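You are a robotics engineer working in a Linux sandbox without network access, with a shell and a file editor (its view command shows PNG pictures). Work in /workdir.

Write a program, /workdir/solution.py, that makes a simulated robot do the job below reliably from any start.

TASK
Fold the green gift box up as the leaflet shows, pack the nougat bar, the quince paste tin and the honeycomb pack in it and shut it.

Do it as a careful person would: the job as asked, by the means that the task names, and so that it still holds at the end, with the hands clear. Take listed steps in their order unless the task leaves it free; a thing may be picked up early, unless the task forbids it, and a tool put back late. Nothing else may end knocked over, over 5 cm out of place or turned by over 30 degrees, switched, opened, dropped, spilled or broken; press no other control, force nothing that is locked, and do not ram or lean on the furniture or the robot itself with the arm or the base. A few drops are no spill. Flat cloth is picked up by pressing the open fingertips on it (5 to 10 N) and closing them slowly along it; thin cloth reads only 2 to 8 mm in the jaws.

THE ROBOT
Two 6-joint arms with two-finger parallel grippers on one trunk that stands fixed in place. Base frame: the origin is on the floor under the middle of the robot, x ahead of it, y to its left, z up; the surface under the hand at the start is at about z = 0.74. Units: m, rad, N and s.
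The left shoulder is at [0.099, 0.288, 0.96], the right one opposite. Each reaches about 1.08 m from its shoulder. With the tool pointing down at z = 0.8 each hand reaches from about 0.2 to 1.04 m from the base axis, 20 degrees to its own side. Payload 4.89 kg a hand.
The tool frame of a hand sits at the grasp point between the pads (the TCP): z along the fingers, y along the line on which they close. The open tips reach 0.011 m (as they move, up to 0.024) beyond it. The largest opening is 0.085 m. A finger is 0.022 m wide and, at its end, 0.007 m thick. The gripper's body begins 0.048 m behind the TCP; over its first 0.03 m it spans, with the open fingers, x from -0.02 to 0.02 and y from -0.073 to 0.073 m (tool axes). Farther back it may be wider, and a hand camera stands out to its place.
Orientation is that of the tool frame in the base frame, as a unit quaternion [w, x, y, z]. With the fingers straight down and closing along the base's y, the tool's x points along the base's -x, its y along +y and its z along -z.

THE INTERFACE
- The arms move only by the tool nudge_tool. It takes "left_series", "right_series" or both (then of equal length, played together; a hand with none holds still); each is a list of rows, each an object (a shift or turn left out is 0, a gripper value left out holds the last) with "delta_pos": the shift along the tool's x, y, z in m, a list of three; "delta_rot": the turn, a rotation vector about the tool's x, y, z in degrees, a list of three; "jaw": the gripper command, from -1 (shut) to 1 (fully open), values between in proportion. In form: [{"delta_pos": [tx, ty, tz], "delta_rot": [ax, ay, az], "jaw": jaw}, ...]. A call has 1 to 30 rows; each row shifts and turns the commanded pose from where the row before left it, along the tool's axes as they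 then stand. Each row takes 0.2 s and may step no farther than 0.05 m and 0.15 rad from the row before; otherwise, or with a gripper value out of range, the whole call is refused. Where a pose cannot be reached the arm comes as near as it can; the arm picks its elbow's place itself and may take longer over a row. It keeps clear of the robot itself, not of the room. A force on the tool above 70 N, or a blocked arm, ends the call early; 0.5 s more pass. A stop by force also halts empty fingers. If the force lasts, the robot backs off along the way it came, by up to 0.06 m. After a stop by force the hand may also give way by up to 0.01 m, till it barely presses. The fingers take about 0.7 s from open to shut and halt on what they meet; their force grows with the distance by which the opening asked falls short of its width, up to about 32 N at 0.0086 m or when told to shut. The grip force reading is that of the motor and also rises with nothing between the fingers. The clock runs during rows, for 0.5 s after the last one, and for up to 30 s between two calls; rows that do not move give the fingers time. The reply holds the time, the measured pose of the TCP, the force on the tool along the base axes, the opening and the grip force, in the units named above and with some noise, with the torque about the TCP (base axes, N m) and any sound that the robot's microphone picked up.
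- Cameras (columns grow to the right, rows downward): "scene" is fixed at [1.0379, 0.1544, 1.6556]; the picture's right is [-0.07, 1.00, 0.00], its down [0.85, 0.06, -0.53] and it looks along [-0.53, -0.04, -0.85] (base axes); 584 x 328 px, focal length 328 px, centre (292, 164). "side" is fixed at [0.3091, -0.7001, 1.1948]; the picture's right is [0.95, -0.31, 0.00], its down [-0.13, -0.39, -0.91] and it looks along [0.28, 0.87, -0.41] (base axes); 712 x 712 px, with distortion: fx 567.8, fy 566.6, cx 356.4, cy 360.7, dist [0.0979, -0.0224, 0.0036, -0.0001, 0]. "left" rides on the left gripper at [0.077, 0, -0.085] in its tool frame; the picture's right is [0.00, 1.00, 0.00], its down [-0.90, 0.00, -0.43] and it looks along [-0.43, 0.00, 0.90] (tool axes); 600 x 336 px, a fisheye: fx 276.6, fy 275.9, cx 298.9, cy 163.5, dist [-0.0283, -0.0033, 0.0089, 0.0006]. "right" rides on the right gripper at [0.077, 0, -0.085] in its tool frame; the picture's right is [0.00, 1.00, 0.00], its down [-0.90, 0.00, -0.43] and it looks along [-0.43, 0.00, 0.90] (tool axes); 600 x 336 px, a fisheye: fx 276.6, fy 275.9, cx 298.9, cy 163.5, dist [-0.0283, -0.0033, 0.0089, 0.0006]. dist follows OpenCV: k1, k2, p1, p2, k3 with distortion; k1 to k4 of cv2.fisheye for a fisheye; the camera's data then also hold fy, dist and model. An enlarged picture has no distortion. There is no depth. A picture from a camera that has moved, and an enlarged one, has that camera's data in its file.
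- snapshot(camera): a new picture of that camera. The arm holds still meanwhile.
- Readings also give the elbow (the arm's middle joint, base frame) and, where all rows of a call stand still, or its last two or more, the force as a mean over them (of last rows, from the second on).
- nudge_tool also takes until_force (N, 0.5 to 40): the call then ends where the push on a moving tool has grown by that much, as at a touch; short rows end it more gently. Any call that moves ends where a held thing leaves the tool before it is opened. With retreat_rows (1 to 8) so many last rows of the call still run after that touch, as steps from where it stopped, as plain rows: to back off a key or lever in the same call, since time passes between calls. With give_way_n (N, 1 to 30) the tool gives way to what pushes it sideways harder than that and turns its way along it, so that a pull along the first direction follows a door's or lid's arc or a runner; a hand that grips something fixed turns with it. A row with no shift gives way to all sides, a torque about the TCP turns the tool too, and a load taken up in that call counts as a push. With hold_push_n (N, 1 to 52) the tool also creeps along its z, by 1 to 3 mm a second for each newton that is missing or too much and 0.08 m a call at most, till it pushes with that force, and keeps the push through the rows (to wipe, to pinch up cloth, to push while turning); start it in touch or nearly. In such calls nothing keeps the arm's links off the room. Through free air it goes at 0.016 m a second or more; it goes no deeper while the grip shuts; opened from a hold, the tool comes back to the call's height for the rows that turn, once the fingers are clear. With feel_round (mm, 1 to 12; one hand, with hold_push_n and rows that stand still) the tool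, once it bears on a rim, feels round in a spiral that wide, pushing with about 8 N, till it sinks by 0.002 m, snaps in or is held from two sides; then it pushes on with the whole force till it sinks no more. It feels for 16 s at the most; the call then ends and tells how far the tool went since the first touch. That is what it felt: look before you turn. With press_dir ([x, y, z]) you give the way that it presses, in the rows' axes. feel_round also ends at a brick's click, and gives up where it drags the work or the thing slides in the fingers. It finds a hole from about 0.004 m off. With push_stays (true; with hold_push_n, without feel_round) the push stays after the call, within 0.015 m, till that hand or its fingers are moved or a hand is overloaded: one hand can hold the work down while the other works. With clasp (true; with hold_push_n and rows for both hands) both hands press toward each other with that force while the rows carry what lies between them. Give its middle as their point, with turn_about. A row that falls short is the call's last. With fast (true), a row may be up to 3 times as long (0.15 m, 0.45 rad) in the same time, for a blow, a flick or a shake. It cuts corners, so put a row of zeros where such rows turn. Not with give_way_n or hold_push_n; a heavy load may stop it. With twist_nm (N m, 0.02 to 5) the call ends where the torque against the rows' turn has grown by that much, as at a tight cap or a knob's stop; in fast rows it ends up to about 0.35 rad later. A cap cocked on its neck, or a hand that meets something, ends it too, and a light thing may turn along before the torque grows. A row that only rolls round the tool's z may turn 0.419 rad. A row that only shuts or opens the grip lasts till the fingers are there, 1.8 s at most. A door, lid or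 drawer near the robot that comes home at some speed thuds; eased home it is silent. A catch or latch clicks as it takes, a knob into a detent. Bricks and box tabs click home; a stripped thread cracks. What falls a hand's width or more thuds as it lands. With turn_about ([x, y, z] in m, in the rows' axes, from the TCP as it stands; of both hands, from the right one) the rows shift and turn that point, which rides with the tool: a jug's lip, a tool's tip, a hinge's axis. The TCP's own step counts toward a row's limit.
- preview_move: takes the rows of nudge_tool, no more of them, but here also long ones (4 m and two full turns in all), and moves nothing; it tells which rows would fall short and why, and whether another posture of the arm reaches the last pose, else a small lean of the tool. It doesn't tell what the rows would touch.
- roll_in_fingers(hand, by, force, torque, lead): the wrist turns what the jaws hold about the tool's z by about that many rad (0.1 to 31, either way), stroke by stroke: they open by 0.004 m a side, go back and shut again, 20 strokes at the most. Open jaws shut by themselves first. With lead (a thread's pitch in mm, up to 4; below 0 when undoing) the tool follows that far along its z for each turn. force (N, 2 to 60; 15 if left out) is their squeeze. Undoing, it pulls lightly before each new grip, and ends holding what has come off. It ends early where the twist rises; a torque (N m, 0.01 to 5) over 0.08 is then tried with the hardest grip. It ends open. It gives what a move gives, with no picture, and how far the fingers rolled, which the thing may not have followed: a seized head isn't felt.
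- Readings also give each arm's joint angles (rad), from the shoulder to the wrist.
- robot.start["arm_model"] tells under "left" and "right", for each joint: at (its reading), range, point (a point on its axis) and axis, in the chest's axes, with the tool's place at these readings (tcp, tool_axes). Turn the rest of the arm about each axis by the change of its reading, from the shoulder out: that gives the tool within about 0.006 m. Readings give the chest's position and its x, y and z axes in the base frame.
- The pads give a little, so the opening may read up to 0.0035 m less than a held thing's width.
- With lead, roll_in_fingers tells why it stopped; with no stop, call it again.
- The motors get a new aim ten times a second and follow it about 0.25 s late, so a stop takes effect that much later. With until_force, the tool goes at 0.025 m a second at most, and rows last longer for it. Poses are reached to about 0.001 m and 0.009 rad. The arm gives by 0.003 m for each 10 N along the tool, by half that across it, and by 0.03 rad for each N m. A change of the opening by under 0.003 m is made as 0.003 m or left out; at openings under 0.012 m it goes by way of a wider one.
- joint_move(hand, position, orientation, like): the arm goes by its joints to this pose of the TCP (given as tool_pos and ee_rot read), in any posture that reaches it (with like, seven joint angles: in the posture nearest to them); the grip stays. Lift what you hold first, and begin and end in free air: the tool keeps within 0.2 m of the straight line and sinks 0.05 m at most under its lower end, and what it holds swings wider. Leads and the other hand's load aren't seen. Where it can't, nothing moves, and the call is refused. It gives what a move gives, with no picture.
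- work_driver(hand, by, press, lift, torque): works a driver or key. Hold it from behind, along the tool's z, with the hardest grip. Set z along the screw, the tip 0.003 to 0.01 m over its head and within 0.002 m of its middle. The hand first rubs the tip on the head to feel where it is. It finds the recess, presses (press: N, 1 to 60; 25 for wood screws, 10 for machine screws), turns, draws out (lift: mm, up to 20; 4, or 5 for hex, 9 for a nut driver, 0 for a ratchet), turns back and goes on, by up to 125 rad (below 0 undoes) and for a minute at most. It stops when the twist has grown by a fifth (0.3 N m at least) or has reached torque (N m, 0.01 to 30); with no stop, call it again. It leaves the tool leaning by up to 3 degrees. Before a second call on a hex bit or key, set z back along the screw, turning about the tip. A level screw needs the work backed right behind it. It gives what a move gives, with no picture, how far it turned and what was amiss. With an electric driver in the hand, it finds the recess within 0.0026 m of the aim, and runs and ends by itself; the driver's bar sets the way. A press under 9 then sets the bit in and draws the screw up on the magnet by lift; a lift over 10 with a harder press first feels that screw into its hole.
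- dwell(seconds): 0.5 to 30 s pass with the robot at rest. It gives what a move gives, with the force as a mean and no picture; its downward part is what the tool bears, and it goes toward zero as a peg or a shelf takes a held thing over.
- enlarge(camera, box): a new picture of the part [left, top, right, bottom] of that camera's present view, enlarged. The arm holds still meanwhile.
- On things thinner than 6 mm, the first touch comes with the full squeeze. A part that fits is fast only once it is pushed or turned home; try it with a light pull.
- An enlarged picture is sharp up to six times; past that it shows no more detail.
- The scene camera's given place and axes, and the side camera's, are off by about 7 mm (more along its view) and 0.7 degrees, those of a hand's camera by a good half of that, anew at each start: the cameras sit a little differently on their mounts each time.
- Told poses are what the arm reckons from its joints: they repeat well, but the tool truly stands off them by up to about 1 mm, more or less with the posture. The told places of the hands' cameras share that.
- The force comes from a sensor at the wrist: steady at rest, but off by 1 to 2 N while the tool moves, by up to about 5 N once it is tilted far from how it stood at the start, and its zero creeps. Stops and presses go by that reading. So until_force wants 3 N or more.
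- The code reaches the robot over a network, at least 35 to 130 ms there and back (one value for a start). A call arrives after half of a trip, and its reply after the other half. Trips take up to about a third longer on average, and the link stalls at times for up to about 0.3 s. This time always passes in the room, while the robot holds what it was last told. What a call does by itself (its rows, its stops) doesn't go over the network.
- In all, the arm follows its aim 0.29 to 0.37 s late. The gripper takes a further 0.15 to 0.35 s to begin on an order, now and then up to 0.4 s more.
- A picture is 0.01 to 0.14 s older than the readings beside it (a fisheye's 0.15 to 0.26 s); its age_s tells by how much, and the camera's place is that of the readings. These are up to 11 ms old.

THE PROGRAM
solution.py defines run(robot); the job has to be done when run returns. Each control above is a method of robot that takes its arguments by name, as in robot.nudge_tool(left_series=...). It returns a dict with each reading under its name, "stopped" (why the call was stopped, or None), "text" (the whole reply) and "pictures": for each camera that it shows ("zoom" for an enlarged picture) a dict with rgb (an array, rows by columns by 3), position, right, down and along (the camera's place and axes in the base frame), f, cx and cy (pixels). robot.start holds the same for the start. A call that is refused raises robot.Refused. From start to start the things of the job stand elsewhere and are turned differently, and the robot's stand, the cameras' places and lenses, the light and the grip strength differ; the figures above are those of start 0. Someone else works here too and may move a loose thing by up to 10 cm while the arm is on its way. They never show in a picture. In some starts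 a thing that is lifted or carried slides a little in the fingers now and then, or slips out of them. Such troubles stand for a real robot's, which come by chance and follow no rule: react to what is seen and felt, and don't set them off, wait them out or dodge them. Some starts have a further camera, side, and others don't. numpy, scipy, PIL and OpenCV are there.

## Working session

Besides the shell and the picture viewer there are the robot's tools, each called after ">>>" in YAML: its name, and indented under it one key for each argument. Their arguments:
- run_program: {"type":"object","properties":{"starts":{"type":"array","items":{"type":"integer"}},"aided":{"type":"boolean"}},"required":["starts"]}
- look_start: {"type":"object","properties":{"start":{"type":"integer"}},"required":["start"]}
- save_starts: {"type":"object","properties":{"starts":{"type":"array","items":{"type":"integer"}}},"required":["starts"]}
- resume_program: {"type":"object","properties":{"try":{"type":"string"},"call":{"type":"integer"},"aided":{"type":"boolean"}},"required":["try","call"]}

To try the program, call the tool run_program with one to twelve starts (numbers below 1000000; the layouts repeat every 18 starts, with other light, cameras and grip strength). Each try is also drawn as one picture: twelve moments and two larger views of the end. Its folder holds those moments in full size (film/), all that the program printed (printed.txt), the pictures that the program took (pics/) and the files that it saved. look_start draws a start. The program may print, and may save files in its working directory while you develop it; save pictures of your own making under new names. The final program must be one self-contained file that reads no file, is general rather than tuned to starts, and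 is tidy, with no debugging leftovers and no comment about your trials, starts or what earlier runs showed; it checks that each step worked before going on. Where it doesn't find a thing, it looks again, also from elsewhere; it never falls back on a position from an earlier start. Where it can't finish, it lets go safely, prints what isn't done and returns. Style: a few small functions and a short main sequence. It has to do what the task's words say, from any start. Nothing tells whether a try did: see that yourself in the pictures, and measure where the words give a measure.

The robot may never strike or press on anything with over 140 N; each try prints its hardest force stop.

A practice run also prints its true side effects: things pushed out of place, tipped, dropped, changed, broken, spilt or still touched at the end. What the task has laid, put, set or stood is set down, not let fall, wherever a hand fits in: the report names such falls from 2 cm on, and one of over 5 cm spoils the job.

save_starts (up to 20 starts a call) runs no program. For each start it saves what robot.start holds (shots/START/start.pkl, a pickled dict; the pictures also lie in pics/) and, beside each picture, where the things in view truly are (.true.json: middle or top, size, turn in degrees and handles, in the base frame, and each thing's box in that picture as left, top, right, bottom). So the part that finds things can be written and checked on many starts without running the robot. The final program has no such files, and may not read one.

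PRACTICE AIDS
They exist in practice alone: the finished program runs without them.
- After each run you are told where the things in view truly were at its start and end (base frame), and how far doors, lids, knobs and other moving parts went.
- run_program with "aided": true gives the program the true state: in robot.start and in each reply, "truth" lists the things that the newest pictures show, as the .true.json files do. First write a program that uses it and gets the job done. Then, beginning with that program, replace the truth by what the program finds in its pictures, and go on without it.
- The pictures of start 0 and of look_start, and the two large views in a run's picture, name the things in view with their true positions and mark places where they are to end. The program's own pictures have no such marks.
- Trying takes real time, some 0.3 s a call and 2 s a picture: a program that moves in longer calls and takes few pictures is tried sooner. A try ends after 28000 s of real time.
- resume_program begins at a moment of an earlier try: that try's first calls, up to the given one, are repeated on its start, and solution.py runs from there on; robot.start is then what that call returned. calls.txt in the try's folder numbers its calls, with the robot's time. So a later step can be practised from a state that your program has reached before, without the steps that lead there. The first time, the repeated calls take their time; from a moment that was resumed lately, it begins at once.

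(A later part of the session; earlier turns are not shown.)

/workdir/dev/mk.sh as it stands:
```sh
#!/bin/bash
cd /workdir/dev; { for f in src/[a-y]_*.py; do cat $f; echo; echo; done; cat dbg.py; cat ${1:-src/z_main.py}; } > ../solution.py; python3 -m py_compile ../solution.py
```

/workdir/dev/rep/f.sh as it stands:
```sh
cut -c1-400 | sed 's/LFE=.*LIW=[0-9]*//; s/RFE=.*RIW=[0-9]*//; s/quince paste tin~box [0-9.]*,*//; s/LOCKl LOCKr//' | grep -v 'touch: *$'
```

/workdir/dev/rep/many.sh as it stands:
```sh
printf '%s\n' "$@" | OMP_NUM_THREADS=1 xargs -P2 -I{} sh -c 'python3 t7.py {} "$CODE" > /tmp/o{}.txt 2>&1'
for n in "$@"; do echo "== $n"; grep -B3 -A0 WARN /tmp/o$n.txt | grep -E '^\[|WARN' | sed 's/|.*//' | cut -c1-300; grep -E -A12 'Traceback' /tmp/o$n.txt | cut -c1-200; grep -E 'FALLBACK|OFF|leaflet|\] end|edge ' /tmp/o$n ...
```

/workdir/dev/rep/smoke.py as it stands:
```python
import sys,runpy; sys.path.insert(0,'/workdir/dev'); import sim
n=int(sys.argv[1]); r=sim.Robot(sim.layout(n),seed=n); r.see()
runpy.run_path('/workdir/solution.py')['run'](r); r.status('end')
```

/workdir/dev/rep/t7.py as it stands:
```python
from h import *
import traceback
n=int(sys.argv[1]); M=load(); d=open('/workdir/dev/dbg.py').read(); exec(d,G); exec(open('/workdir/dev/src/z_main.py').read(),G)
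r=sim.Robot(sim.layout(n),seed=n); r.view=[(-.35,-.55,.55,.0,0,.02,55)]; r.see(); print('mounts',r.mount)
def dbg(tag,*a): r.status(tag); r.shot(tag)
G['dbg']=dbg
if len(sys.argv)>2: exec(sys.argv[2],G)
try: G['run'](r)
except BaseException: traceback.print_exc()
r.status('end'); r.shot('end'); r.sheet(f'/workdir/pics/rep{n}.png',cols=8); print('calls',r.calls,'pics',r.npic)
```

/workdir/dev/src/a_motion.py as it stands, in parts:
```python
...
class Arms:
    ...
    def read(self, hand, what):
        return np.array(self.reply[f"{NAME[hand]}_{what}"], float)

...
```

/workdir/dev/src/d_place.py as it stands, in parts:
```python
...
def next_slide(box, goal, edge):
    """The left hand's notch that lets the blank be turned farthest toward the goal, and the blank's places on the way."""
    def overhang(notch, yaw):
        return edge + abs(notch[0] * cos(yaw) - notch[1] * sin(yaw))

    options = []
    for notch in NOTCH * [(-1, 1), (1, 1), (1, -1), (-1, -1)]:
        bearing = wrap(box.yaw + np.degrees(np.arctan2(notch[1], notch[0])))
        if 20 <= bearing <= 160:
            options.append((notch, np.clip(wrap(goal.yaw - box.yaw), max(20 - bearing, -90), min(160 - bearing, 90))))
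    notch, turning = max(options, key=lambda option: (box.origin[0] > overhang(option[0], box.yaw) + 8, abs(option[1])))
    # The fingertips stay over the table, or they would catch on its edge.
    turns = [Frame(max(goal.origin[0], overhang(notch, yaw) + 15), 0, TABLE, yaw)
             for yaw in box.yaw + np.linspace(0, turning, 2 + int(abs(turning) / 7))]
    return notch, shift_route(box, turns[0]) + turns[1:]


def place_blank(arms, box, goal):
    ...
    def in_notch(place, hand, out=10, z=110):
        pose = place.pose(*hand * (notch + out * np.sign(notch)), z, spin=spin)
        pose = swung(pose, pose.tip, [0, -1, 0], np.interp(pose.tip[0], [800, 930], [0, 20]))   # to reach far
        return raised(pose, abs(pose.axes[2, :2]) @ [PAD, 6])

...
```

```bash
cd /workdir; grep -n "arms " dev/sim.py | head; sed -n 95,175p dev/sim.py | cut -c1-260; cat /tmp/o13.txt | cut -c1-200 | tail -40
```

```text
212:                if g<.03: s.warn[f'arms {n}-{n2}']=min(round(g,3),s.warn.get(f'arms {n}-{n2}',1))
    def __init__(s,m):
        k=[0,1,3,4,5,6]; s.q0=np.array(m['at'])[k]; s.rng=np.array(m['range'])[k]; s.pt=np.array(m['point'])[k]+[0,0,.96]; s.ax=np.array(m['axis'])[k]
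        s.ax/=np.linalg.norm(s.ax,axis=1)[:,None]; s.tcp=np.array(m['tcp'])+[0,0,.96]; s.R0=Rot.from_matrix(np.array(m['tool_axes']).T).as_matrix(); s.q=s.q0.copy()
    def fk(s,q):
        R=np.eye(3); t=np.zeros(3); pts=[]; axs=[]
        for p,a,d in zip(s.pt,s.ax,q-s.q0):
            pts.append(R@p+t); axs.append(R@a); Q=cv2.Rodrigues(a*d)[0]; t=R@(p-Q@p)+t; R=R@Q
        return R@s.tcp+t,R@s.R0,np.array(pts),np.array(axs)
    def ik(s,p,R,q=None):
        q=(s.q if q is None else q).copy()
        for i in range(25):
            P,Q,pts,axs=s.fk(q); e=np.r_[p-P,cv2.Rodrigues(R@Q.T)[0].ravel()*.3]
            if np.abs(e).max()<2e-4: break
            J=np.vstack([np.cross(axs,P-pts).T,axs.T*.3]); dq=J.T@np.linalg.solve(J@J.T+1e-4*np.eye(6),e)
            q=np.clip(q+dq*min(1,.3/np.abs(dq).max()),s.rng[:,0],s.rng[:,1])
        return q,np.linalg.norm(e)
    def caps(s,q):
        P,R,p,a=s.fk(q); w3=P-R[:,2]*.242; sh=p[0]+a[1]*((p[1]-p[0])@a[1])*-1
        return [('upper',sh,p[2]+(sh-p[0]),.055),('fore',p[2],p[3],.045),('w1',p[3],p[4],.05),('w2',p[4],w3,.048),('w3',w3+R[:,2]*-.02,P-R[:,2]*.10,.043)]
def segd(a,b,c,d):
    t=np.linspace(0,1,9)[:,None]; A=a+(b-a)*t; u=d-c; k=np.clip((A-c)@u/(u@u),0,1)[:,None]
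    return np.linalg.norm(A-c-k*u,axis=1).min()
class Refused(Exception): pass
H=('left','right')
class Robot:
    Refused=Refused
    def __init__(s,lay,mu=.35,scale=1.,back=1.,noise=0.,seed=0):
        s.lay=lay; s.m=m=mujoco.MjModel.from_xml_string(build(lay,mu)); s.d=d=mujoco.MjData(m); s.rng=np.random.default_rng(seed); s.noise=noise
        st=pickle.load(open(f'/workdir/shots/{lay["start"]}/start.pkl','rb')); s.arm={h:Arm(st['arm_model'][h]) for h in H}; s.lens=st['pictures']; s.st={k:st[k] for k in('arm_model','chest position','chest axes')}
        s.cmd={h:(np.array(st[h+'_tool_pos']),q2R(st[h+'_ee_rot'])) for h in H}; s.jaw={h:1. for h in H}; s.drv={h:0. for h in H}
        s.hn=[p[0] for p in PAN[1:]]; s.hj=np.array([m.joint(n).id for n in s.hn]); s.hq=m.jnt_qposadr[s.hj]; s.hL=np.array([p[5] for p in PAN[1:]])/210*scale; s.hmax=np.zeros(len(s.hn)); s.back=back; s.ref=np.zeros(len(s.hn))
        s.car={h:(m.joint(h+'_car').qposadr[0],m.joint(h+'_car').dofadr[0]) for h in H}; s.tq={h:m.joint(h+'_x').qposadr[0] for h in H}
        s.aim={h:(s.cmd[h][0].copy(),s.cmd[h][1].copy()) for h in H}
        for h in H: a=s.car[h][0]; d.qpos[a:a+7]=np.r_[s.cmd[h][0],R2q(s.cmd[h][1])]
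        s.gn=[m.geom(i).name for i in range(m.ngeom)]; s.touch={}; s.warn={}; s.frames=[]; s.film=None; s.trace=None; s.sounds=[]; s.calls=0; s.npic=0; s.lockF=8.; s.jq={}; s.lag=28; s.lockd=.002
        s.crease(); s.advance(.1); s.start=s.reply(); s.start.update(s.st)
    def crease(s):
        th=np.degrees(s.d.qpos[s.hq]); s.hmax=a=np.maximum(s.hmax,th); on=np.clip((a-12)/16,0,1); f=(.39*th+.0005*th*th)*on*s.back
        s.ref=np.maximum(s.ref,f); s.ref+=np.maximum(0,f+.11*th*on-s.ref)*.01/3.6
        T=np.interp(a,[0,14,30,180],[.309,.309,.225,.215])*s.hL; span=np.maximum(a-(.39*a+.0005*a*a)*on*s.back,14*(a<14)+.1)
        k=T/np.radians(span); k=k*np.minimum(1,span/np.maximum(np.abs(th-s.ref),1e-6))
        s.m.jnt_stiffness[s.hj]=k; s.m.qpos_spring[s.hq]=np.radians(s.ref)
        s.d.xfrc_applied[:]=0
        if any(s.d.eq_active[s.m.equality('lock_'+h).id] for h in H):
            for j in s.hj[:2]: s.m.jnt_stiffness[j]=15; s.m.qpos_spring[s.m.jnt_qposadr[j]]=np.radians(88)
        for h in H:
            e=s.m.equality('lock_'+h).id; v=s.d.site(h+'_tab').xpos-s.d.site(h+'_slot').xpos; n=np.linalg.norm(v)
            if not s.d.eq_active[e] and n<s.lockd and s.d.time>.05: s.d.eq_active[e]=1; s.sounds.append('click')
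    def advance(s,T,until=None):
        """aim follows cmd linearly over T"""
        d=s.d; n=max(1,int(round(T/.01))); a0=dict(s.aim)
        vel={h:((s.cmd[h][0]-a0[h][0])/(n*.01),cv2.Rodrigues(a0[h][1].T@s.cmd[h][1])[0].ravel()/(n*.01)) for h in H}
        qs={h:R2q(a0[h][1]) for h in H}; stop=None
        for i in range(n):
            for j,h in enumerate(H):
                a,b=s.car[h]; q=qs[h].copy(); mujoco.mju_quatIntegrate(q,vel[h][1],i*.01)
                d.qpos[a:a+3]=a0[h][0]+vel[h][0]*i*.01; d.qpos[a+3:a+7]=q; d.qvel[b:b+3]=vel[h][0]; d.qvel[b+3:b+6]=vel[h][1]
                Q=s.jq.setdefault(h,[]); Q.append(s.jaw[h]); J=Q[0]; del Q[:-s.lag]
                w=(J+1)/2*.0853; tgt=.86 if J<=-.999 else np.arcsin(.0370/.0575)-np.arcsin((w/2-.00565)/.0575)
                now=d.qpos[s.m.joint(h+'_p_d').qposadr[0]]; s.drv[h]=np.clip(s.drv[h]+np.clip(tgt-s.drv[h],-.0115,.0115),now-.25,now+.25); d.ctrl[2*j:2*j+2]=s.drv[h]
            mujoco.mj_step(s.m,d,10); s.crease()
            if i%4==0: s.contacts()
            if s.trace: s.trace()
            if s.film and d.time>=s.film[0]: s.film[0]+=s.film[1]; s.shot()
            if i%2==0:
                for h in H:
                    F=s.force(h,vel[h][0])
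                    if np.linalg.norm(F)>70: stop='force'
                    if until and np.linalg.norm(vel[h][0])>1e-5 and -(F-until[1][h])@vel[h][0]/np.linalg.norm(vel[h][0])>until[0]: stop='touch'
                if stop: break
        f=(i+1)*.01
        for h in H: s.aim[h]=(a0[h][0]+vel[h][0]*f,a0[h][1]@cv2.Rodrigues(vel[h][1]*f)[0])
        if stop: s.cmd=dict(s.aim); s.contacts()
        return stop
    def force(s,h,v=None):
        d=s.d; F=np.zeros(3); f=np.zeros(6); own=s.m.body(h+'_car').id; root=s.m.body_rootid[s.m.geom_bodyid]
        if d.ncon:
            g=d.contact.geom; r=root[g]==own
            for i in np.nonzero(r[:,0]!=r[:,1])[0]:
                mujoco.mj_contactForce(s.m,d,i,f); w=d.contact.frame[i].reshape(3,3).T@f[:3]; F+=w if r[i,1] else -w
        return F
TypeError: 'NoneType' object is not callable
mounts {'left': array([ 4.6,  0.1, -1.3,  0.1,  0.1, -0.1]), 'right': array([-0.6,  1.8,  1.8, -0.1, -0.1, -0.5]), 'scene': array([ 4.2, -0.6,  3.3,  0.1,  0.5,  0.4])}
[0s] start |  | box [0.743, 0.037, 0.7415] -113.0 0.0
   . coarse [744.  36. 740.] -114
   . fit 1119/1181 [742.8 376.2]
   . mounts [ 4.   0.3 -1.2  0.1  0.2 -0.1] [-0.5  1.8  1.8 -0.1 -0.1 -0.5]
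   . survey at [743.  37.] -113.0 error [-0.  0.] -0.0 
   . edge 551.0
   . goods [ 825.5 -433.8] -61 [645.4 363.6] -72 [799.9 454.4] -9
   . good nougat bar error [2.5 0.2] -0.0
[24s] taken 52.2 0.0 |  | box [0.743, 0.037, 0.7415] -113.0 0.0
     touch: R_pad~NB 25.6
[26s] carried 52.2 True |  | box [0.743, 0.037, 0.7415] -113.0 0.0
     touch: R_pad~NB 26.1
[28s] set down |  | box [0.743, 0.037, 0.7415] -113.0 0.0
     touch: R_pad~NB 26.2
   . good quince paste tin error [ 0.8 -0.8] 0.4
[37s] taken 55.2 0.0 |  | box [0.743, 0.037, 0.7415] -113.0 0.0
     touch: R_pad~NB 25.3, L_pad~QPT 25.8
[40s] carried 55.2 True |  | box [0.743, 0.037, 0.7415] -113.0 0.0
     touch: L_pad~QPT 26.0
[42s] set down |  | box [0.743, 0.037, 0.7415] -113.0 0.0
     touch: L_pad~QPT 25.9
   . fit 199/206 [129.9  69.1]
   . locate at [743.1  36.9] -113.1 error [0.1 0.1] -0.1 
[50s] caged |  | box [0.743, 0.037, 0.7415] -113.0 0.0
     touch: L_pad~QPT 25.0, R_pad~LBE 0.1
[52s] slid |  | box [0.7457, -0.0002, 0.7415] -85.2 0.0
     touch: R_pad~LBE 1.6, L_pad~ROW 0.5, L_pad~RFE 0.7, R_pad~LOW 0.9
   . fit 158/159 [88.5 69.5]
   . locate at [745.4  -0.2] -85.1 error [-0.  -0.3] 0.1 
[61s] caged |  | box [0.7452, -0.0005, 0.7415] -85.2 0.0
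     touch: L_wrist~right_wrist 5.2, L_pad~LFE 0.3
     WARN {'arms w2-w1': np.float64(0.026), 'arms w2-w2': np.float64(-0.008), 'arms w3-w2': np.float64(-0.003), 'arms w2-w3': np.float64(-0.005), 'arms w3-w3': np.float64(-0.004)}
[65s] slid |  | box [0.6493, -0.0001, 0.7415] -0.1 0.0
     touch: L_pad~LFE 3.5, L_pad~LOW 0.7, R_pad~RBE 2.8, R_pad~ROW 0.6
   . fit 221/222 [105.1 115.9]
   . locate at [648.9  -0.3] -0.0 error [-0.4 -0.2] 0.1 
[67s] end |  | box [0.6493, -0.0001, 0.7415] -0.1 0.0
calls 72 pics 27
```

```bash
cd /workdir; python3 - <<'E'
p='dev/src/d_place.py'; s=open(p).read()
s=s.replace("[800, 930], [0, 20]","[830, 920], [0, 9]")
s=s.replace("if 20 <= bearing <= 160:","if 20 <= bearing <= 160:").replace("max(20 - bearing, -90), min(160 - bearing, 90)","max(22 - bearing, -90), min(158 - bearing, 90)")
open(p,'w').write(s)
E
cd dev/rep; sed -i 's/grep -E .FALLBACK|OFF|leaflet|\\] end|edge . /grep -E '"'"'FALLBACK|OFF|leaflet|\\] end|wrist'"'"' /; s/grep -E -A12 .Traceback. \/tmp\/o$n.txt/grep -E -A12 Traceback \/tmp\/o$n.txt | grep -E "line|Error|Trouble"/' many.sh; CODE="fold_box=None" sh many.sh 13 12 4 6
```

```text
== 13
  File "/workdir/dev/rep/t7.py", line 8, in <module>
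  File "<string>", line 34, in run
TypeError: 'NoneType' object is not callable
[67s] end |  | box [0.6493, -0.0, 0.7415] -0.1 0.0
== 12
  File "/workdir/dev/rep/t7.py", line 8, in <module>
  File "<string>", line 34, in run
TypeError: 'NoneType' object is not callable
[59s] end |  | box [0.6291, -0.0, 0.7415] 0.0 0.0
== 4
  File "/workdir/dev/rep/t7.py", line 8, in <module>
  File "<string>", line 34, in run
TypeError: 'NoneType' object is not callable
[36s] end |  | box [0.5593, -0.0, 0.7415] -0.1 0.0
== 6
  File "/workdir/dev/rep/t7.py", line 8, in <module>
  File "<string>", line 34, in run
TypeError: 'NoneType' object is not callable
[58s] end |  | box [0.6392, 0.0001, 0.7415] -0.1 0.0
```

```bash
cd /workdir; sh dev/mk.sh; cd dev/rep; timeout 500 python3 smoke.py 15 | tail -12 | cut -c1-200
```

```text
[342s] wings in | BW=89 FW=88 LBE=90 LFE=90 LIW=94 LLW=96 LOW=90 LWT=86 lid=39 RBE=90 RFE=90 RIW=94 RLW=95 ROW=90 RWT=86 TF=49 | [0.6206, -0.0003, 0.7415] -1.0999999999999943 0.0 L [ 0.4  2.2 -2.9] R 
[349s] on lid | BW=89 FW=88 LBE=90 LFE=90 LIW=94 LLW=96 LOW=90 LWT=86 lid=39 RBE=90 RFE=90 RIW=94 RLW=87 ROW=89 RWT=86 TF=51 | [0.6202, -0.0005, 0.7415] -0.20000000000000284 0.0 L [-1.2  2.2 -0.5] R [
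[356s] pinned | BW=89 FW=88 LBE=90 LFE=90 LIW=94 LLW=87 LOW=90 LWT=86 lid=38 RBE=90 RFE=90 RIW=94 RLW=87 ROW=89 RWT=86 TF=54 | [0.6162, -0.0035, 0.7415] 0.7999999999999972 0.0 L [-0.5  1.9 15.1] R [ 0
[361s] tuck in | BW=89 FW=88 LBE=90 LFE=90 LIW=94 LLW=89 LOW=90 LWT=86 lid=75 RBE=90 RFE=90 RIW=94 RLW=88 ROW=89 RWT=86 TF=115 | [0.6165, -0.0041, 0.7415] 0.5999999999999943 0.0 L [-0.3  3.3 13.9] R [
[362s] upright | BW=89 FW=88 LBE=90 LFE=90 LIW=94 LLW=89 LOW=90 LWT=86 lid=80 RBE=90 RFE=90 RIW=94 RLW=89 ROW=89 RWT=86 TF=96 | [0.6165, -0.0042, 0.7415] 0.5 0.0 L [-0.2  2.5 14. ] R [0. 0. 0.]
[365s] pressed | BW=89 FW=88 LBE=90 LFE=90 LIW=94 LLW=89 LOW=90 LWT=86 lid=92 RBE=90 RFE=90 RIW=94 RLW=89 ROW=90 RWT=86 TF=88 | [0.6163, -0.0048, 0.7415] 0.4000000000000057 0.0 L [-0.5  2.  10.7] R [-
[368s] shut | BW=88 FW=88 LBE=90 LFE=90 LIW=94 LLW=89 LOW=90 LWT=86 lid=92 RBE=90 RFE=90 RIW=94 RLW=89 ROW=90 RWT=86 TF=88 | [0.6164, -0.0055, 0.7415] 0.29999999999999716 0.0 L [0. 0. 0.] R [0. 0. 0.]
   . fit 187/188 [112.  75.]
   . locate at [616.6  -5.6] 0.2 error [ 0.2 -0.1] -0.1 
[372s] end | FW=88 BW=88 lid=91 TF=88 LFE=90 LBE=90 LOW=90 LWT=86 LIW=94 LLW=89 RFE=90 RBE=90 ROW=90 RWT=86 RIW=94 RLW=89 | box [0.6164, -0.0055, 0.7415] 0.3 0.0 LOCKl LOCKr
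     touch: L_pad~QPT 26.5, L_pad~HP 28.2, R_pad~NB 28.4, R_pad~ROW 35.0, L_pad~LFE 2.5, R_pad~RBE 2.3, L_pad~BW 28.8, R_bracket~FW 7.1, L_pad~box 37.2, R_pad~FW 39.5, L_pad~LOW 33.1, R_coupler~TF 1.2
     near: L_cam~box 1, L_cam~FW 3, R_link~TF 1, L_link~LFE 2, L_link~LBE 2, L_knuckle~LBE 1, L_back~LLW 1, R_link~RFE 2, R_knuckle~RFE 0, R_link~RBE 2, R_knuckle~RBE 0, R_back~RLW 1, L_back~lid 4, R_
```

>>> run_program:
  starts: [0,2,9,13,14,5,6,11]
  aided: true

```text
start 0: the program crashed; ended at 324 s after 207 calls; force stops 0; side effects: gift box left side is still touched; gift box left roll is still touched; gift box left inner is still touched; picture: runs/016_start0/film.png
truly, at the start (base frame, m): green gift box middle [0.45, 0.082, 0.741], turned -84.0 degrees; nougat bar middle [0.539, -0.22, 0.749], turned 166.0 degrees; green gift box inside top [0.454, 0.083, 0.743], turned -84.0 degrees; quince paste tin middle [0.46, 0.486, 0.749], turned -146.0 degrees; honeycomb pack middle [0.398, 0.383, 0.749], turned -177.0 degrees; green gift box right back ear middle [0.561, -0.042, 0.741], turned to 0.0 degrees (shut 90.0, open 0.0); green gift box right outer wall middle [0.465, -0.058, 0.741], turned to 0.0 degrees (shut 90.0, open 0.0); green gift box right wall top middle [0.468, -0.094, 0.741], turned to 0.0 degrees (shut 90.0, open 0.0); green gift box right lid wing middle [0.66, -0.018, 0.741], turned to 0.0 degrees (shut 90.0, open 0.0); green gift box right inner wall middle [0.472, -0.129, 0.741], turned to 0.0 degrees (shut 90.0, open 0.0); green gift box back wall middle [0.549, 0.092, 0.741], turned to -0.0 degrees (shut 90.0, open 0.0); green gift box lid middle [0.646, 0.102, 0.741], turned to -0.0 degrees (shut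 90.0, open 0.0); green gift box right front ear middle [0.367, -0.062, 0.741], turned to -0.0 degrees (shut 90.0, open 0.0); green gift box left lid wing middle [0.635, 0.223, 0.741], turned to 0.0 degrees (shut 90.0, open 0.0); green gift box left back ear middle [0.534, 0.226, 0.741], turned to 0.0 degrees (shut 90.0, open 0.0); green gift box left inner wall middle [0.429, 0.293, 0.741], turned to 0.0 degrees (shut 90.0, open 0.0)
truly, at the end (base frame, m): green gift box middle [0.874, 0.051, 0.84], turned -110.0 degrees; nougat bar middle [0.545, -0.44, 0.749], turned -179.0 degrees; green gift box inside top [0.878, 0.05, 0.839], turned -110.0 degrees; quince paste tin middle [0.46, 0.486, 0.749], turned -146.0 degrees; honeycomb pack middle [0.603, 0.44, 0.749], turned -180.0 degrees; green gift box left inner wall middle [0.93, 0.122, 1.018], turned to 1.3 degrees (shut 90.0, open 0.0); green gift box left wall top middle [0.919, 0.122, 0.985], turned to -0.7 degrees (shut 90.0, open 0.0); green gift box left front ear middle [0.828, 0.112, 0.978], turned to -37.3 degrees (shut 90.0, open 0.0); green gift box left outer wall middle [0.909, 0.121, 0.95], turned to 38.5 degrees (shut 90.0, open 0.0); green gift box left back ear middle [0.941, 0.093, 0.927], turned to 87.3 degrees (shut 90.0, open 0.0); green gift box left lid wing middle [0.993, 0.026, 0.989], turned to 0.1 degrees (shut 90.0, open 0.0); green gift box front wall middle [0.815, 0.028, 0.879], turned to 88.1 degrees (shut 90.0, open 0.0); green gift box tuck flap middle [0.982, -0.123, 0.956], turned to 0.1 degrees (shut 90.0, open 0.0); green gift box back wall middle [0.944, 0.025, 0.84], turned to 87.9 degrees (shut 90.0, open 0.0); green gift box lid middle [0.964, -0.05, 0.899], turned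 to 0.4 degrees (shut 90.0, open 0.0); leaflet middle [1.051, -0.004, 0.873], turned -90.0 degrees
truly, parts that move: green gift box right back ear turns from 90 (shut) to 0 (open) degrees: 0 at the start, -42.5 to 150.1 on the way, 89.6 at the end; green gift box right outer wall turns from 90 (shut) to 0 (open) degrees: 0 at the start, 0 to 90.5 on the way, 89.6 at the end; green gift box right wall top turns from 90 (shut) to 0 (open) degrees: 0 at the start, -0.7 to 88.7 on the way, 88.1 at the end; green gift box right lid wing turns from 90 (shut) to 0 (open) degrees: 0 at the start, 0 to 0 on the way, 0 at the end; green gift box right inner wall turns from 90 (shut) to 0 (open) degrees: 0 at the start, 0 to 132.2 on the way, 91.2 at the end; green gift box back wall turns from 90 (shut) to 0 (open) degrees: -0 at the start, -0 to 152.4 on the way, 87.9 at the end; green gift box lid turns from 90 (shut) to 0 (open) degrees: -0 at the start, -0.2 to 1.4 on the way, 0.4 at the end; green gift box right front ear turns from 90 (shut) to 0 (open) degrees: -0 at the start, -64.2 to 150.3 on the way, 89.6 at the end
03, 0.0, 0.019, 1.234, 1.559, 0.178]
left_elbow: [0.4481, 0.3382, 1.1129 | BW=88 FW=88 LBE=87 LFE=-37 LIW=2 LOW=42 LWT=1 | [0.876, 0.042, 0.834] -18.0 48 L [-0.5 -0.1 -0.5] R [-0.1  0.2 -0.3] left hand out of reach, approached as far as the arm can: row 1 (row 1: joint 3 at its end (1 is at the shoulder); short by 0
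[320s] OFF right[416.9 191.9  -4.6]t: 320.2
left_tool_pos: [0.8865, 0.1219, 1.0059]
left_ee_rot: [0.004, 0.006, 1.0, -0.007]
left_force: [-0.5, -0.1, -0.5]
left_torque: [0.01, -0.01, -0.04]
left_width: 0.0032
left_gripper_force: 27.4
left_joint angles: [0.19, 1.203, 0.0, 0.019, 1.234, 1.559, 0.178]
left_elbow: [0.4481, 0.3382, 1.1129 | BW=88 FW=88 LBE=87 LFE=-37 LIW=2 LOW=42 LWT=1 | [0.876, 0.042, 0.834] -18.0 48 L [-0.5 -0.1 -0.5] R [-0.1  0.2 -0.3]
[322s] OFF left[ 164.5 -357.9  -25.5]t: 322.5
left_tool_pos: [0.884, 0.1224, 1.0177]
left_ee_rot: [0.01, 0.007, 1.0, -0.006]
left_force: [-0.6, 0.1, -0.1]
left_torque: [0.02, -0.06, -0.02]
left_width: 0.0032
left_gripper_force: 27.4
left_joint angles: [0.19, 1.18, 0.0, 0.038, 1.237, 1.562, 0.178]
left_elbow: [0.4439, 0.339, 1.122]
left | BW=88 FW=88 LBE=87 LFE=-37 LIW=1 LOW=38 LWT=-1 | [0.874, 0.051, 0.84] -20.0 52 L [-0.6  0.1 -0.1] R [-0.5  0.4  0. ] left hand out of reach, approached as far as the arm can: row 1 (row 1: joint 3 at its end (1 is at the shoulder); short by 0
[322s] OFF right[177.2 192.    0.4]t: 322.5
left_tool_pos: [0.884, 0.1224, 1.0177]
left_ee_rot: [0.01, 0.007, 1.0, -0.006]
left_force: [-0.6, 0.1, -0.1]
left_torque: [0.02, -0.06, -0.02]
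left_width: 0.0032
left_gripper_force: 27.4
left_joint angles: [0.19, 1.18, 0.0, 0.038, 1.237, 1.562, 0.178]
left_elbow: [0.4439, 0.339, 1.122]
left | BW=88 FW=88 LBE=87 LFE=-37 LIW=1 LOW=38 LWT=-1 | [0.874, 0.051, 0.84] -20.0 52 L [-0.6  0.1 -0.1] R [-0.5  0.4  0. ]
Traceback (most recent call last):
  File "solution.py", line 1024, in run
    box = move_box(arms, box, Frame(max(goal.origin[0], 620), 0, TABLE))
  File "solution.py", line 809, in move_box
    box = locate(arms, box, BUILT, beside)
  File "solution.py", line 435, in locate
    box = search(arms, partial(search_box, shape=shape), "the box")
  File "solution.py", line 419, in search
    raise Trouble(f"{what} was not found")
<run_path>.Trouble: the box was not found

start 2: the program crashed; ended at 313 s after 163 calls; force stops 1, the hardest at 70 N; side effects: gift box is still touched; gift box left inner is still touched; picture: runs/016_start2/film.png
truly, at the start (base frame, m): green gift box middle [0.668, -0.049, 0.741], turned 153.0 degrees; nougat bar middle [0.569, -0.426, 0.749], turned 158.0 degrees; green gift box inside top [0.667, -0.052, 0.743], turned 153.0 degrees; quince paste tin middle [0.474, 0.272, 0.749], turned 16.0 degrees; honeycomb pack middle [0.668, 0.401, 0.749], turned -34.0 degrees; green gift box left lid wing middle [0.687, -0.28, 0.741], turned to 0.0 degrees (shut 90.0, open 0.0); green gift box lid middle [0.58, -0.224, 0.741], turned to 0.0 degrees (shut 90.0, open 0.0); green gift box left back ear middle [0.745, -0.197, 0.741], turned to 0.0 degrees (shut 90.0, open 0.0); green gift box tuck flap middle [0.537, -0.308, 0.741], turned to -0.0 degrees (shut 90.0, open 0.0); green gift box back wall middle [0.624, -0.137, 0.741], turned to -0.0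 degrees (shut 90.0, open 0.0); green gift box left outer wall middle [0.794, -0.112, 0.741], turned to 0.0 degrees (shut 90.0, open 0.0); green gift box left wall top middle [0.826, -0.128, 0.741], turned to 0.0 degrees (shut 90.0, open 0.0); green gift box left inner wall middle [0.858, -0.144, 0.741], turned to 0.0 degrees (shut 90.0, open 0.0); green gift box right lid wing middle [0.471, -0.171, 0.741], turned to 0.0 degrees (shut 90.0, open 0.0); green gift box right front ear middle [0.592, 0.099, 0.741], turned to -0.0 degrees (shut 90.0, open 0.0); green gift box right back ear middle [0.504, -0.075, 0.741], turned to 0.0 degrees (shut 90.0, open 0.0)
truly, at the end (base frame, m): green gift box middle [0.503, -0.049, 0.741], turned -86.0 degrees; nougat bar middle [0.559, -0.44, 0.749], turned -180.0 degrees; green gift box inside top [0.507, -0.048, 0.743], turned -86.0 degrees; quince paste tin middle [0.5, 0.44, 0.749], turned 0.0 degrees; honeycomb pack middle [0.678, 0.44, 0.749], turned 0.0 degrees; green gift box left inner wall middle [0.498, 0.031, 0.832], turned to 39.5 degrees (shut 90.0, open 0.0); green gift box left wall top middle [0.496, 0.057, 0.81], turned to 12.3 degrees (shut 90.0, open 0.0); green gift box front wall middle [0.434, -0.053, 0.774], turned to 85.4 degrees (shut 90.0, open 0.0); green gift box back wall middle [0.572, -0.044, 0.774], turned to 86.0 degrees (shut 90.0, open 0.0); green gift box left lid wing middle [0.57, 0.077, 0.873], turned to 0.1 degrees (shut 90.0, open 0.0); green gift box left front ear middle [0.457, 0.048, 0.775], turned to 101.5 degrees (shut 90.0, open 0.0); green gift box left outer wall middle [0.496, 0.059, 0.774], turned to 91.0 degrees (shut 90.0, open 0.0); green gift box left back ear middle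 [0.536, 0.051, 0.775], turned to 104.0 degrees (shut 90.0, open 0.0); green gift box lid middle [0.578, -0.044, 0.871], turned to 1.0 degrees (shut 90.0, open 0.0); green gift box right front ear middle [0.471, -0.158, 0.775], turned to 86.8 degrees (shut 90.0, open 0.0); green gift box right back ear middle [0.549, -0.152, 0.775], turned to 86.8 degrees (shut 90.0, open 0.0)
truly, parts that move: green gift box left lid wing turns from 90 (shut) to 0 (open) degrees: 0 at the start, 0 to 0.1 on the way, 0.1 at the end; green gift box lid turns from 90 (shut) to 0 (open) degrees: 0 at the start, -0.1 to 1.4 on the way, 1 at the end; green gift box left back ear turns from 90 (shut) to 0 (open) degrees: 0 at the start, -45.2 to 152.2 on the way, 104 at the end; green gift box tuck flap turns from 90 (shut) to 0 (open) degrees: -0 at the start, -0 to 0.1 on the way, 0.1 at the end; green gift box back wall turns from 90 (shut) to 0 (open) degrees: -0 at the start, -0 to 153 on the way, 86 at the end; green gift box left outer wall turns from 90 (shut) to 0 (open) degrees: 0 at the start, 0 to 91.1 on the way, 91 at the end; green gift box left wall top turns from 90 (shut) to 0 (open) degrees: 0 at the start, -0.4 to 12.3 on the way, 12.3 at the end; green gift box left inner wall turns from 90 (shut) to 0 (open) degrees: 0 at the start, 0 to 40.7 on the way, 39.5 at the end
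87 LFE=86 RBE=90 RFE=90 RIW=48 ROW=90 RWT=7 | [0.503, -0.003, 0.741] 1.0 0 L [-3.6  4.3 20.5] R [-0.9 -1.  -2.3]
[270s] SLID | BW=87 FW=85 LBE=87 LFE=86 lid=1 RBE=90 RFE=90 RIW=134 ROW=90 RWT=27 | [0.504, -0.006, 0.741] 1.0 0 L [0.7 0.3 2.5] R [-0.6  1.1  0.2] stopped in row 16 (right hand): the held thing left the tool; the commanded pose is now the measured one
[273s] pinched 13.6 | BW=87 FW=86 LBE=87 LFE=86 lid=1 RBE=90 RFE=90 RIW=128 ROW=90 RWT=43 | [0.504, -0.006, 0.741] 1.0 0 L [-1.8  0.  21.2] R [0.6 2.7 3.6]
[278s] foot | BW=87 FW=86 LBE=87 LFE=86 lid=1 RBE=90 RFE=90 RIW=121 ROW=90 RWT=58 | [0.504, -0.005, 0.741] 1.0 0 L [-4.7  5.5 13.9] R [ 0.7 -1.1  1.6]
[282s] top 38 z 73.2 | BW=87 FW=86 LBE=87 LFE=86 lid=1 RBE=90 RFE=90 RIW=110 ROW=90 RWT=69 | [0.504, -0.005, 0.741] 1.0 0 L [-2.9  5.3 12.6] R [-11.1  -3.   31.7]
[285s] top 52 z 72.9 | BW=87 FW=86 LBE=87 LFE=86 lid=1 RBE=90 RFE=90 RIW=110 ROW=90 RWT=69 | [0.504, -0.005, 0.741] 1.0 0 L [-2.2  5.3 12.1] R [-15.   -4.9  41.7]
[287s] off | BW=87 FW=86 LBE=87 LFE=86 lid=1 RFE=87 RIW=76 ROW=52 RWT=36 | [0.502, -0.046, 0.741] 4.0 0 L [-1.1  1.5 -0.9] R [-0.4  0.1 -2. ]
   . fit 48/48 [37.9 10.1]
   . inspect at [501.4 -44.9] 3.7 error [-0.5  0.2] -0.3 
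[300s] bite 2.0 7.5 | BW=87 FW=86 LBE=87 LFE=86 LWT=1 lid=1 RBE=87 RFE=87 RIW=75 | [0.502, -0.045, 0.741] 4.0 0 L [-0.6  8.5  3.3] R [-3.1 -5.8 20. ]
[304s] lifted | BW=87 FW=86 LBE=87 LFE=86 LIW=22 lid=1 RBE=87 RFE=87 | [0.502, -0.046, 0.741] 4.0 0 L [ 0.5  1.  -0.4] R [-2.9 -6.6 19.9]
   . felt at [501.5 -46.3] 3.7 error [-0.5 -0.3] -0.3 
Traceback (most recent call last):
  File "solution.py", line 1023, in run
    box = fold_box(arms, box)
  File "solution.py", line 1009, in fold_box
    roll_side_wall(arms, felt, side)
    ~~~~~~~~~~~~~~^^^^^^^^^^^^^^^^^^
  File "solution.py", line 624, in roll_side_wall
    arms.go({side: [at(*place, x=-5, back=0) for place in ramp]}, step=20)
    ~~~~~~~^^^^^^^^^^^^^^^^^^^^^^^^^^^^^^^^^^^^^^^^^^^^^^^^^^^^^^^^^^^^^^^
  File "solution.py", line 166, in go
    raise Trouble(f"a move was stopped: {stopped}")
<run_path>.Trouble: a move was stopped: stopped in row 3 (left hand): the force on the tool passed its limit at 70 N (the readings are from after the stop); the commanded pose is now the measured one

start 9: the program ran to its end; ended at 477 s after 272 calls; force stops 2, the hardest at 70 N; side effects: none; picture: runs/016_start9/film.png
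truly, at the start (base frame, m): green gift box middle [0.625, -0.091, 0.741], turned -33.0 degrees; nougat bar middle [0.717, -0.463, 0.749], turned -13.0 degrees; green gift box inside top [0.628, -0.087, 0.743], turned -33.0 degrees; quince paste tin middle [0.524, 0.248, 0.749], turned -151.0 degrees; honeycomb pack middle [0.581, 0.414, 0.749], turned -56.0 degrees; green gift box right front ear middle [0.686, -0.246, 0.741], turned to -0.0 degrees (shut 90.0, open 0.0); green gift box left lid wing middle [0.63, 0.141, 0.741], turned to 0.0 degrees (shut 90.0, open 0.0); green gift box front wall middle [0.572, -0.174, 0.741], turned to 0.0 degrees (shut 90.0, open 0.0); green gift box right outer wall middle [0.744, -0.167, 0.741], turned to 0.0 degrees (shut 90.0, open 0.0); green gift box right wall top middle [0.774, -0.186, 0.741], turned to 0.0 degrees (shut 90.0, open 0.0); green gift box right inner wall middle [0.804, -0.206, 0.741], turned to 0.0 degrees (shut 90.0, open 0.0); green gift box left back ear middle [0.565, 0.064, 0.741], turned to 0.0 degrees (shut 90.0, open 0.0); green gift box tuck flap middle [0.782, 0.153, 0.741], turned to -0.0 degrees (shut 90.0, open 0.0); green gift box lid middle [0.732, 0.074, 0.741], turned to 0.0 degrees (shut 90.0, open 0.0); green gift box left front ear middle [0.459, -0.1, 0.741], turned to -0.0 degrees (shut 90.0, open 0.0); green gift box right back ear middle [0.792, -0.082, 0.741], turned to 0.0 degrees (shut 90.0, open 0.0)
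truly, at the end (base frame, m): green gift box middle [0.618, -0.001, 0.741], turned -90.0 degrees; nougat bar middle [0.615, -0.004, 0.752], turned 90.0 degrees; green gift box inside top [0.622, -0.001, 0.743], turned -90.0 degrees; quince paste tin middle [0.614, 0.001, 0.77], turned 90.0 degrees; honeycomb pack middle [0.615, 0.002, 0.788], turned -90.0 degrees; green gift box right wall top middle [0.618, -0.106, 0.807], turned to 81.7 degrees (shut 90.0, open 0.0); green gift box left wall top middle [0.619, 0.104, 0.807], turned to 81.1 degrees (shut 90.0, open 0.0); green gift box right front ear middle [0.581, -0.106, 0.773], turned to 89.6 degrees (shut 90.0, open 0.0); green gift box left front ear middle [0.582, 0.104, 0.773], turned to 89.6 degrees (shut 90.0, open 0.0); green gift box right outer wall middle [0.618, -0.11, 0.774], turned to 89.6 degrees (shut 90.0, open 0.0); green gift box left outer wall middle [0.619, 0.107, 0.774], turned to 89.7 degrees (shut 90.0, open 0.0); green gift box right lid wing middle [0.617, -0.099, 0.781], turned to 89.1 degrees (shut 90.0, open 0.0); green gift box left lid wing middle [0.618, 0.096, 0.781], turned to 88.9 degrees (shut 90.0, open 0.0); green gift box right inner wall middle [0.618, -0.103, 0.775], turned to 97.6 degrees (shut 90.0, open 0.0); green gift box left inner wall middle [0.619, 0.1, 0.776], turned to 98.3 degrees (shut 90.0, open 0.0); green gift box right back ear middle [0.654, -0.106, 0.772], turned to 89.6 degrees (shut 90.0, open 0.0)
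truly, parts that move: green gift box right front ear turns from 90 (shut) to 0 (open) degrees: -0 at the start, -64.2 to 154.7 on the way, 89.6 at the end; green gift box left lid wing turns from 90 (shut) to 0 (open) degrees: 0 at the start, 0 to 96.4 on the way, 88.9 at the end; green gift box front wall turns from 90 (shut) to 0 (open) degrees: 0 at the start, 0 to 156.9 on the way, 89.2 at the end; green gift box right outer wall turns from 90 (shut) to 0 (open) degrees: 0 at the start, 0 to 90.5 on the way, 89.6 at the end; green gift box right wall top turns from 90 (shut) to 0 (open) degrees: 0 at the start, 0 to 82.8 on the way, 81.7 at the end; green gift box right inner wall turns from 90 (shut) to 0 (open) degrees: 0 at the start, 0 to 130.5 on the way, 97.6 at the end; green gift box left back ear turns from 90 (shut) to 0 (open) degrees: 0 at the start, -44.7 to 148.4 on the way, 89.6 at the end; green gift box tuck flap turns from 90 (shut) to 0 (open) degrees: -0 at the start, -0 to 111.6 on the way, 89.7 at the end
ray([-0.2, -0.3, 39. ]), np.float64(-90.0))
   . fit 152/181 [112.  40.]
   . locate at [618.6  -0.8] -0.3 error [0.6 0.2] -0.3 
[413s] pinned | BW=89 FW=89 LBE=90 LFE=90 LIW=98 LOW=90 LWT=81 | [0.618, -0.001, 0.741] 0.0 0 L [-5.1  2.7 15.6] R [-0.1 -0.2 -0.1]
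[417s] tuck pinched 2.9 | BW=89 FW=89 LBE=90 LFE=90 LIW=98 LOW=90 LWT=81 lid=-2 TF=1 | [0.618, -0.001, 0.741] 0.0 0 L [-3.   2.5 15.9] R [-0.4 -0.2  0.1]
[423s] tuck bent | BW=87 FW=89 LBE=90 LFE=90 LIW=98 LOW=90 LWT=81 lid=-5 TF=94 | [0.621, -0.001, 0.741] 1.0 0 L [ 0.2  1.2 15.1] R [-5.3  0.2  2.9]
[429s] released | LBE=90 LFE=90 LIW=98 LOW=90 LWT=81 lid=-1 ROW=90 RWT=82 TF=52 | [0.621, -0.001, 0.741] 1.0 0 L [ 1.7 -0.1 -0.9] R [-1.5  1.9  1.8]
[434s] wings pinched 2.9 2.9 | LBE=90 LIW=98 LOW=90 LWT=81 lid=-1 RBE=90 RIW=98 ROW=90 RWT=82 | [0.621, 0.0, 0.742] 0.0 0 L [ 2.2  1.1 -0.4] R [-0.9 -1.2 -0.3]
[437s] wings folded | LBE=90 LIW=98 LLW=95 LWT=81 lid=-2 RBE=90 RIW=98 RLW=96 ROW=90 RWT=82 TF=52 | [0.621, -0.002, 0.741] 0.0 0 L [0.3 1.  0.6] R [-0.1 -0.2  1.7]
[440s] wings in | LBE=90 LFE=90 LIW=98 LLW=95 LOW=90 LWT=81 RFE=90 RIW=98 RLW=96 ROW=90 RWT=82 | [0.622, -0.002, 0.742] 0.0 0 L [3.1 2.9 4.5] R [-3.8  2.4  2.1]
[448s] on lid | FW=90 LBE=90 LFE=90 LIW=98 LLW=96 LOW=90 LWT=81 lid=37 RLW=87 RWT=82 TF=52 | [0.619, -0.001, 0.741] -1.0 0 L [0.4 3.2 3.2] R [ 0.2 -0.2 -0.2]
[455s] pinned | BW=91 LBE=90 LFE=90 LIW=98 LLW=87 LOW=90 LWT=81 lid=34 RLW=87 RWT=82 TF=56 | [0.617, -0.001, 0.741] 0.0 0 L [-2.3  1.  16.1] R [1.5 0.1 0. ]
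[460s] SLID | FW=90 LBE=90 LFE=90 LIW=98 LLW=89 LOW=90 LWT=81 lid=71 RLW=89 RWT=82 TF=112 | [0.618, -0.001, 0.741] 0.0 0 L [1.7 0.2 2.8] R [0.8 0.6 3.2] stopped in row 19 (right hand): the held thing left the tool; the commanded pose is now the measured one
[462s] tuck in | FW=90 LBE=90 LFE=90 LIW=98 LLW=89 LOW=90 LWT=81 lid=73 RLW=89 RWT=82 TF=112 | [0.618, -0.001, 0.741] 0.0 0 L [-1.   0.6 14.8] R [-3.2 -1.1  3.2]
[464s] upright | FW=89 LBE=90 LFE=90 LIW=98 LLW=89 LOW=90 LWT=81 lid=73 RFE=90 RLW=89 TF=101 | [0.618, -0.001, 0.741] 0.0 0 L [-1.3  0.9 15.1] R [ 0.2 -1.5  3. ]
[467s] pressed | FW=89 LBE=90 LFE=90 LIW=98 LLW=89 LOW=90 LWT=81 lid=90 RFE=90 RWT=82 TF=90 | [0.618, -0.001, 0.741] 0.0 0 L [-1.4  1.  15.2] R [ 1.7 -0.1  3.4]
[473s] shut | FW=89 LBE=90 LFE=90 LIW=98 LLW=89 LOW=90 LWT=81 lid=90 RFE=90 RWT=82 TF=90 | [0.618, -0.001, 0.741] 0.0 0 L [ 1.6  0.1 -0.9] R [ 0.  -0.1 -0.5]
   . fit 155/185 [112.  43.]
   . locate at [618.9  -1.2] -0.2 error [ 0.9 -0.2] -0.2

start 13: the program crashed; ended at 130 s after 118 calls; force stops 3, the hardest at 70 N; side effects: none; picture: runs/016_start13/film.png
truly, at the start (base frame, m): green gift box middle [0.743, 0.037, 0.741], turned 157.0 degrees; nougat bar middle [0.826, -0.435, 0.749], turned -61.0 degrees; green gift box inside top [0.741, 0.033, 0.743], turned 157.0 degrees; quince paste tin middle [0.644, 0.366, 0.749], turned -72.0 degrees; honeycomb pack middle [0.797, 0.449, 0.749], turned -10.0 degrees; green gift box right lid wing middle [0.554, -0.098, 0.741], turned to 0.0 degrees (shut 90.0, open 0.0); green gift box lid middle [0.666, -0.144, 0.741], turned to 0.0 degrees (shut 90.0, open 0.0); green gift box right back ear middle [0.58, 0.0, 0.741], turned to 0.0 degrees (shut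 90.0, open 0.0); green gift box tuck flap middle [0.629, -0.23, 0.741], turned to -0.0 degrees (shut 90.0, open 0.0); green gift box right front ear middle [0.657, 0.18, 0.741], turned to -0.0 degrees (shut 90.0, open 0.0); green gift box right inner wall middle [0.548, 0.12, 0.741], turned to -0.0 degrees (shut 90.0, open 0.0); green gift box back wall middle [0.704, -0.054, 0.741], turned to -0.0 degrees (shut 90.0, open 0.0); green gift box right wall top middle [0.58, 0.106, 0.741], turned to -0.0 degrees (shut 90.0, open 0.0); green gift box right outer wall middle [0.613, 0.092, 0.741], turned to -0.0 degrees (shut 90.0, open 0.0); green gift box left lid wing middle [0.777, -0.193, 0.741], turned to 0.0 degrees (shut 90.0, open 0.0); green gift box front wall middle [0.781, 0.128, 0.741], turned to 0.0 degrees (shut 90.0, open 0.0)
truly, at the end (base frame, m): green gift box middle [0.651, 0.0, 0.742], turned -90.0 degrees; nougat bar middle [0.828, -0.44, 0.749], turned 0.0 degrees; green gift box inside top [0.655, 0.0, 0.743], turned -90.0 degrees; quince paste tin middle [0.652, 0.441, 0.749], turned 0.0 degrees; honeycomb pack middle [0.797, 0.449, 0.749], turned -10.0 degrees; green gift box right back ear middle [0.748, -0.135, 0.742], turned to 0.0 degrees (shut 90.0, open 0.0); green gift box left front ear middle [0.554, 0.136, 0.742], turned to 0.3 degrees (shut 90.0, open 0.0); green gift box right wall top middle [0.65, -0.177, 0.742], turned to 0.0 degrees (shut 90.0, open 0.0); green gift box left wall top middle [0.652, 0.177, 0.742], turned to 0.0 degrees (shut 90.0, open 0.0); green gift box right inner wall middle [0.65, -0.212, 0.742], turned to -0.0 degrees (shut 90.0, open 0.0); green gift box left inner wall middle [0.652, 0.212, 0.742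], turned to 0.1 degrees (shut 90.0, open 0.0); green gift box right outer wall middle [0.65, -0.141, 0.742], turned to -0.0 degrees (shut 90.0, open 0.0); green gift box left outer wall middle [0.652, 0.141, 0.742], turned to -0.0 degrees (shut 90.0, open 0.0); green gift box right lid wing middle [0.848, -0.122, 0.742], turned to 0.0 degrees (shut 90.0, open 0.0); green gift box back wall middle [0.75, 0.0, 0.742], turned to -0.0 degrees (shut 90.0, open 0.0); green gift box front wall middle [0.552, 0.001, 0.741], turned to -0.0 degrees (shut 90.0, open 0.0)
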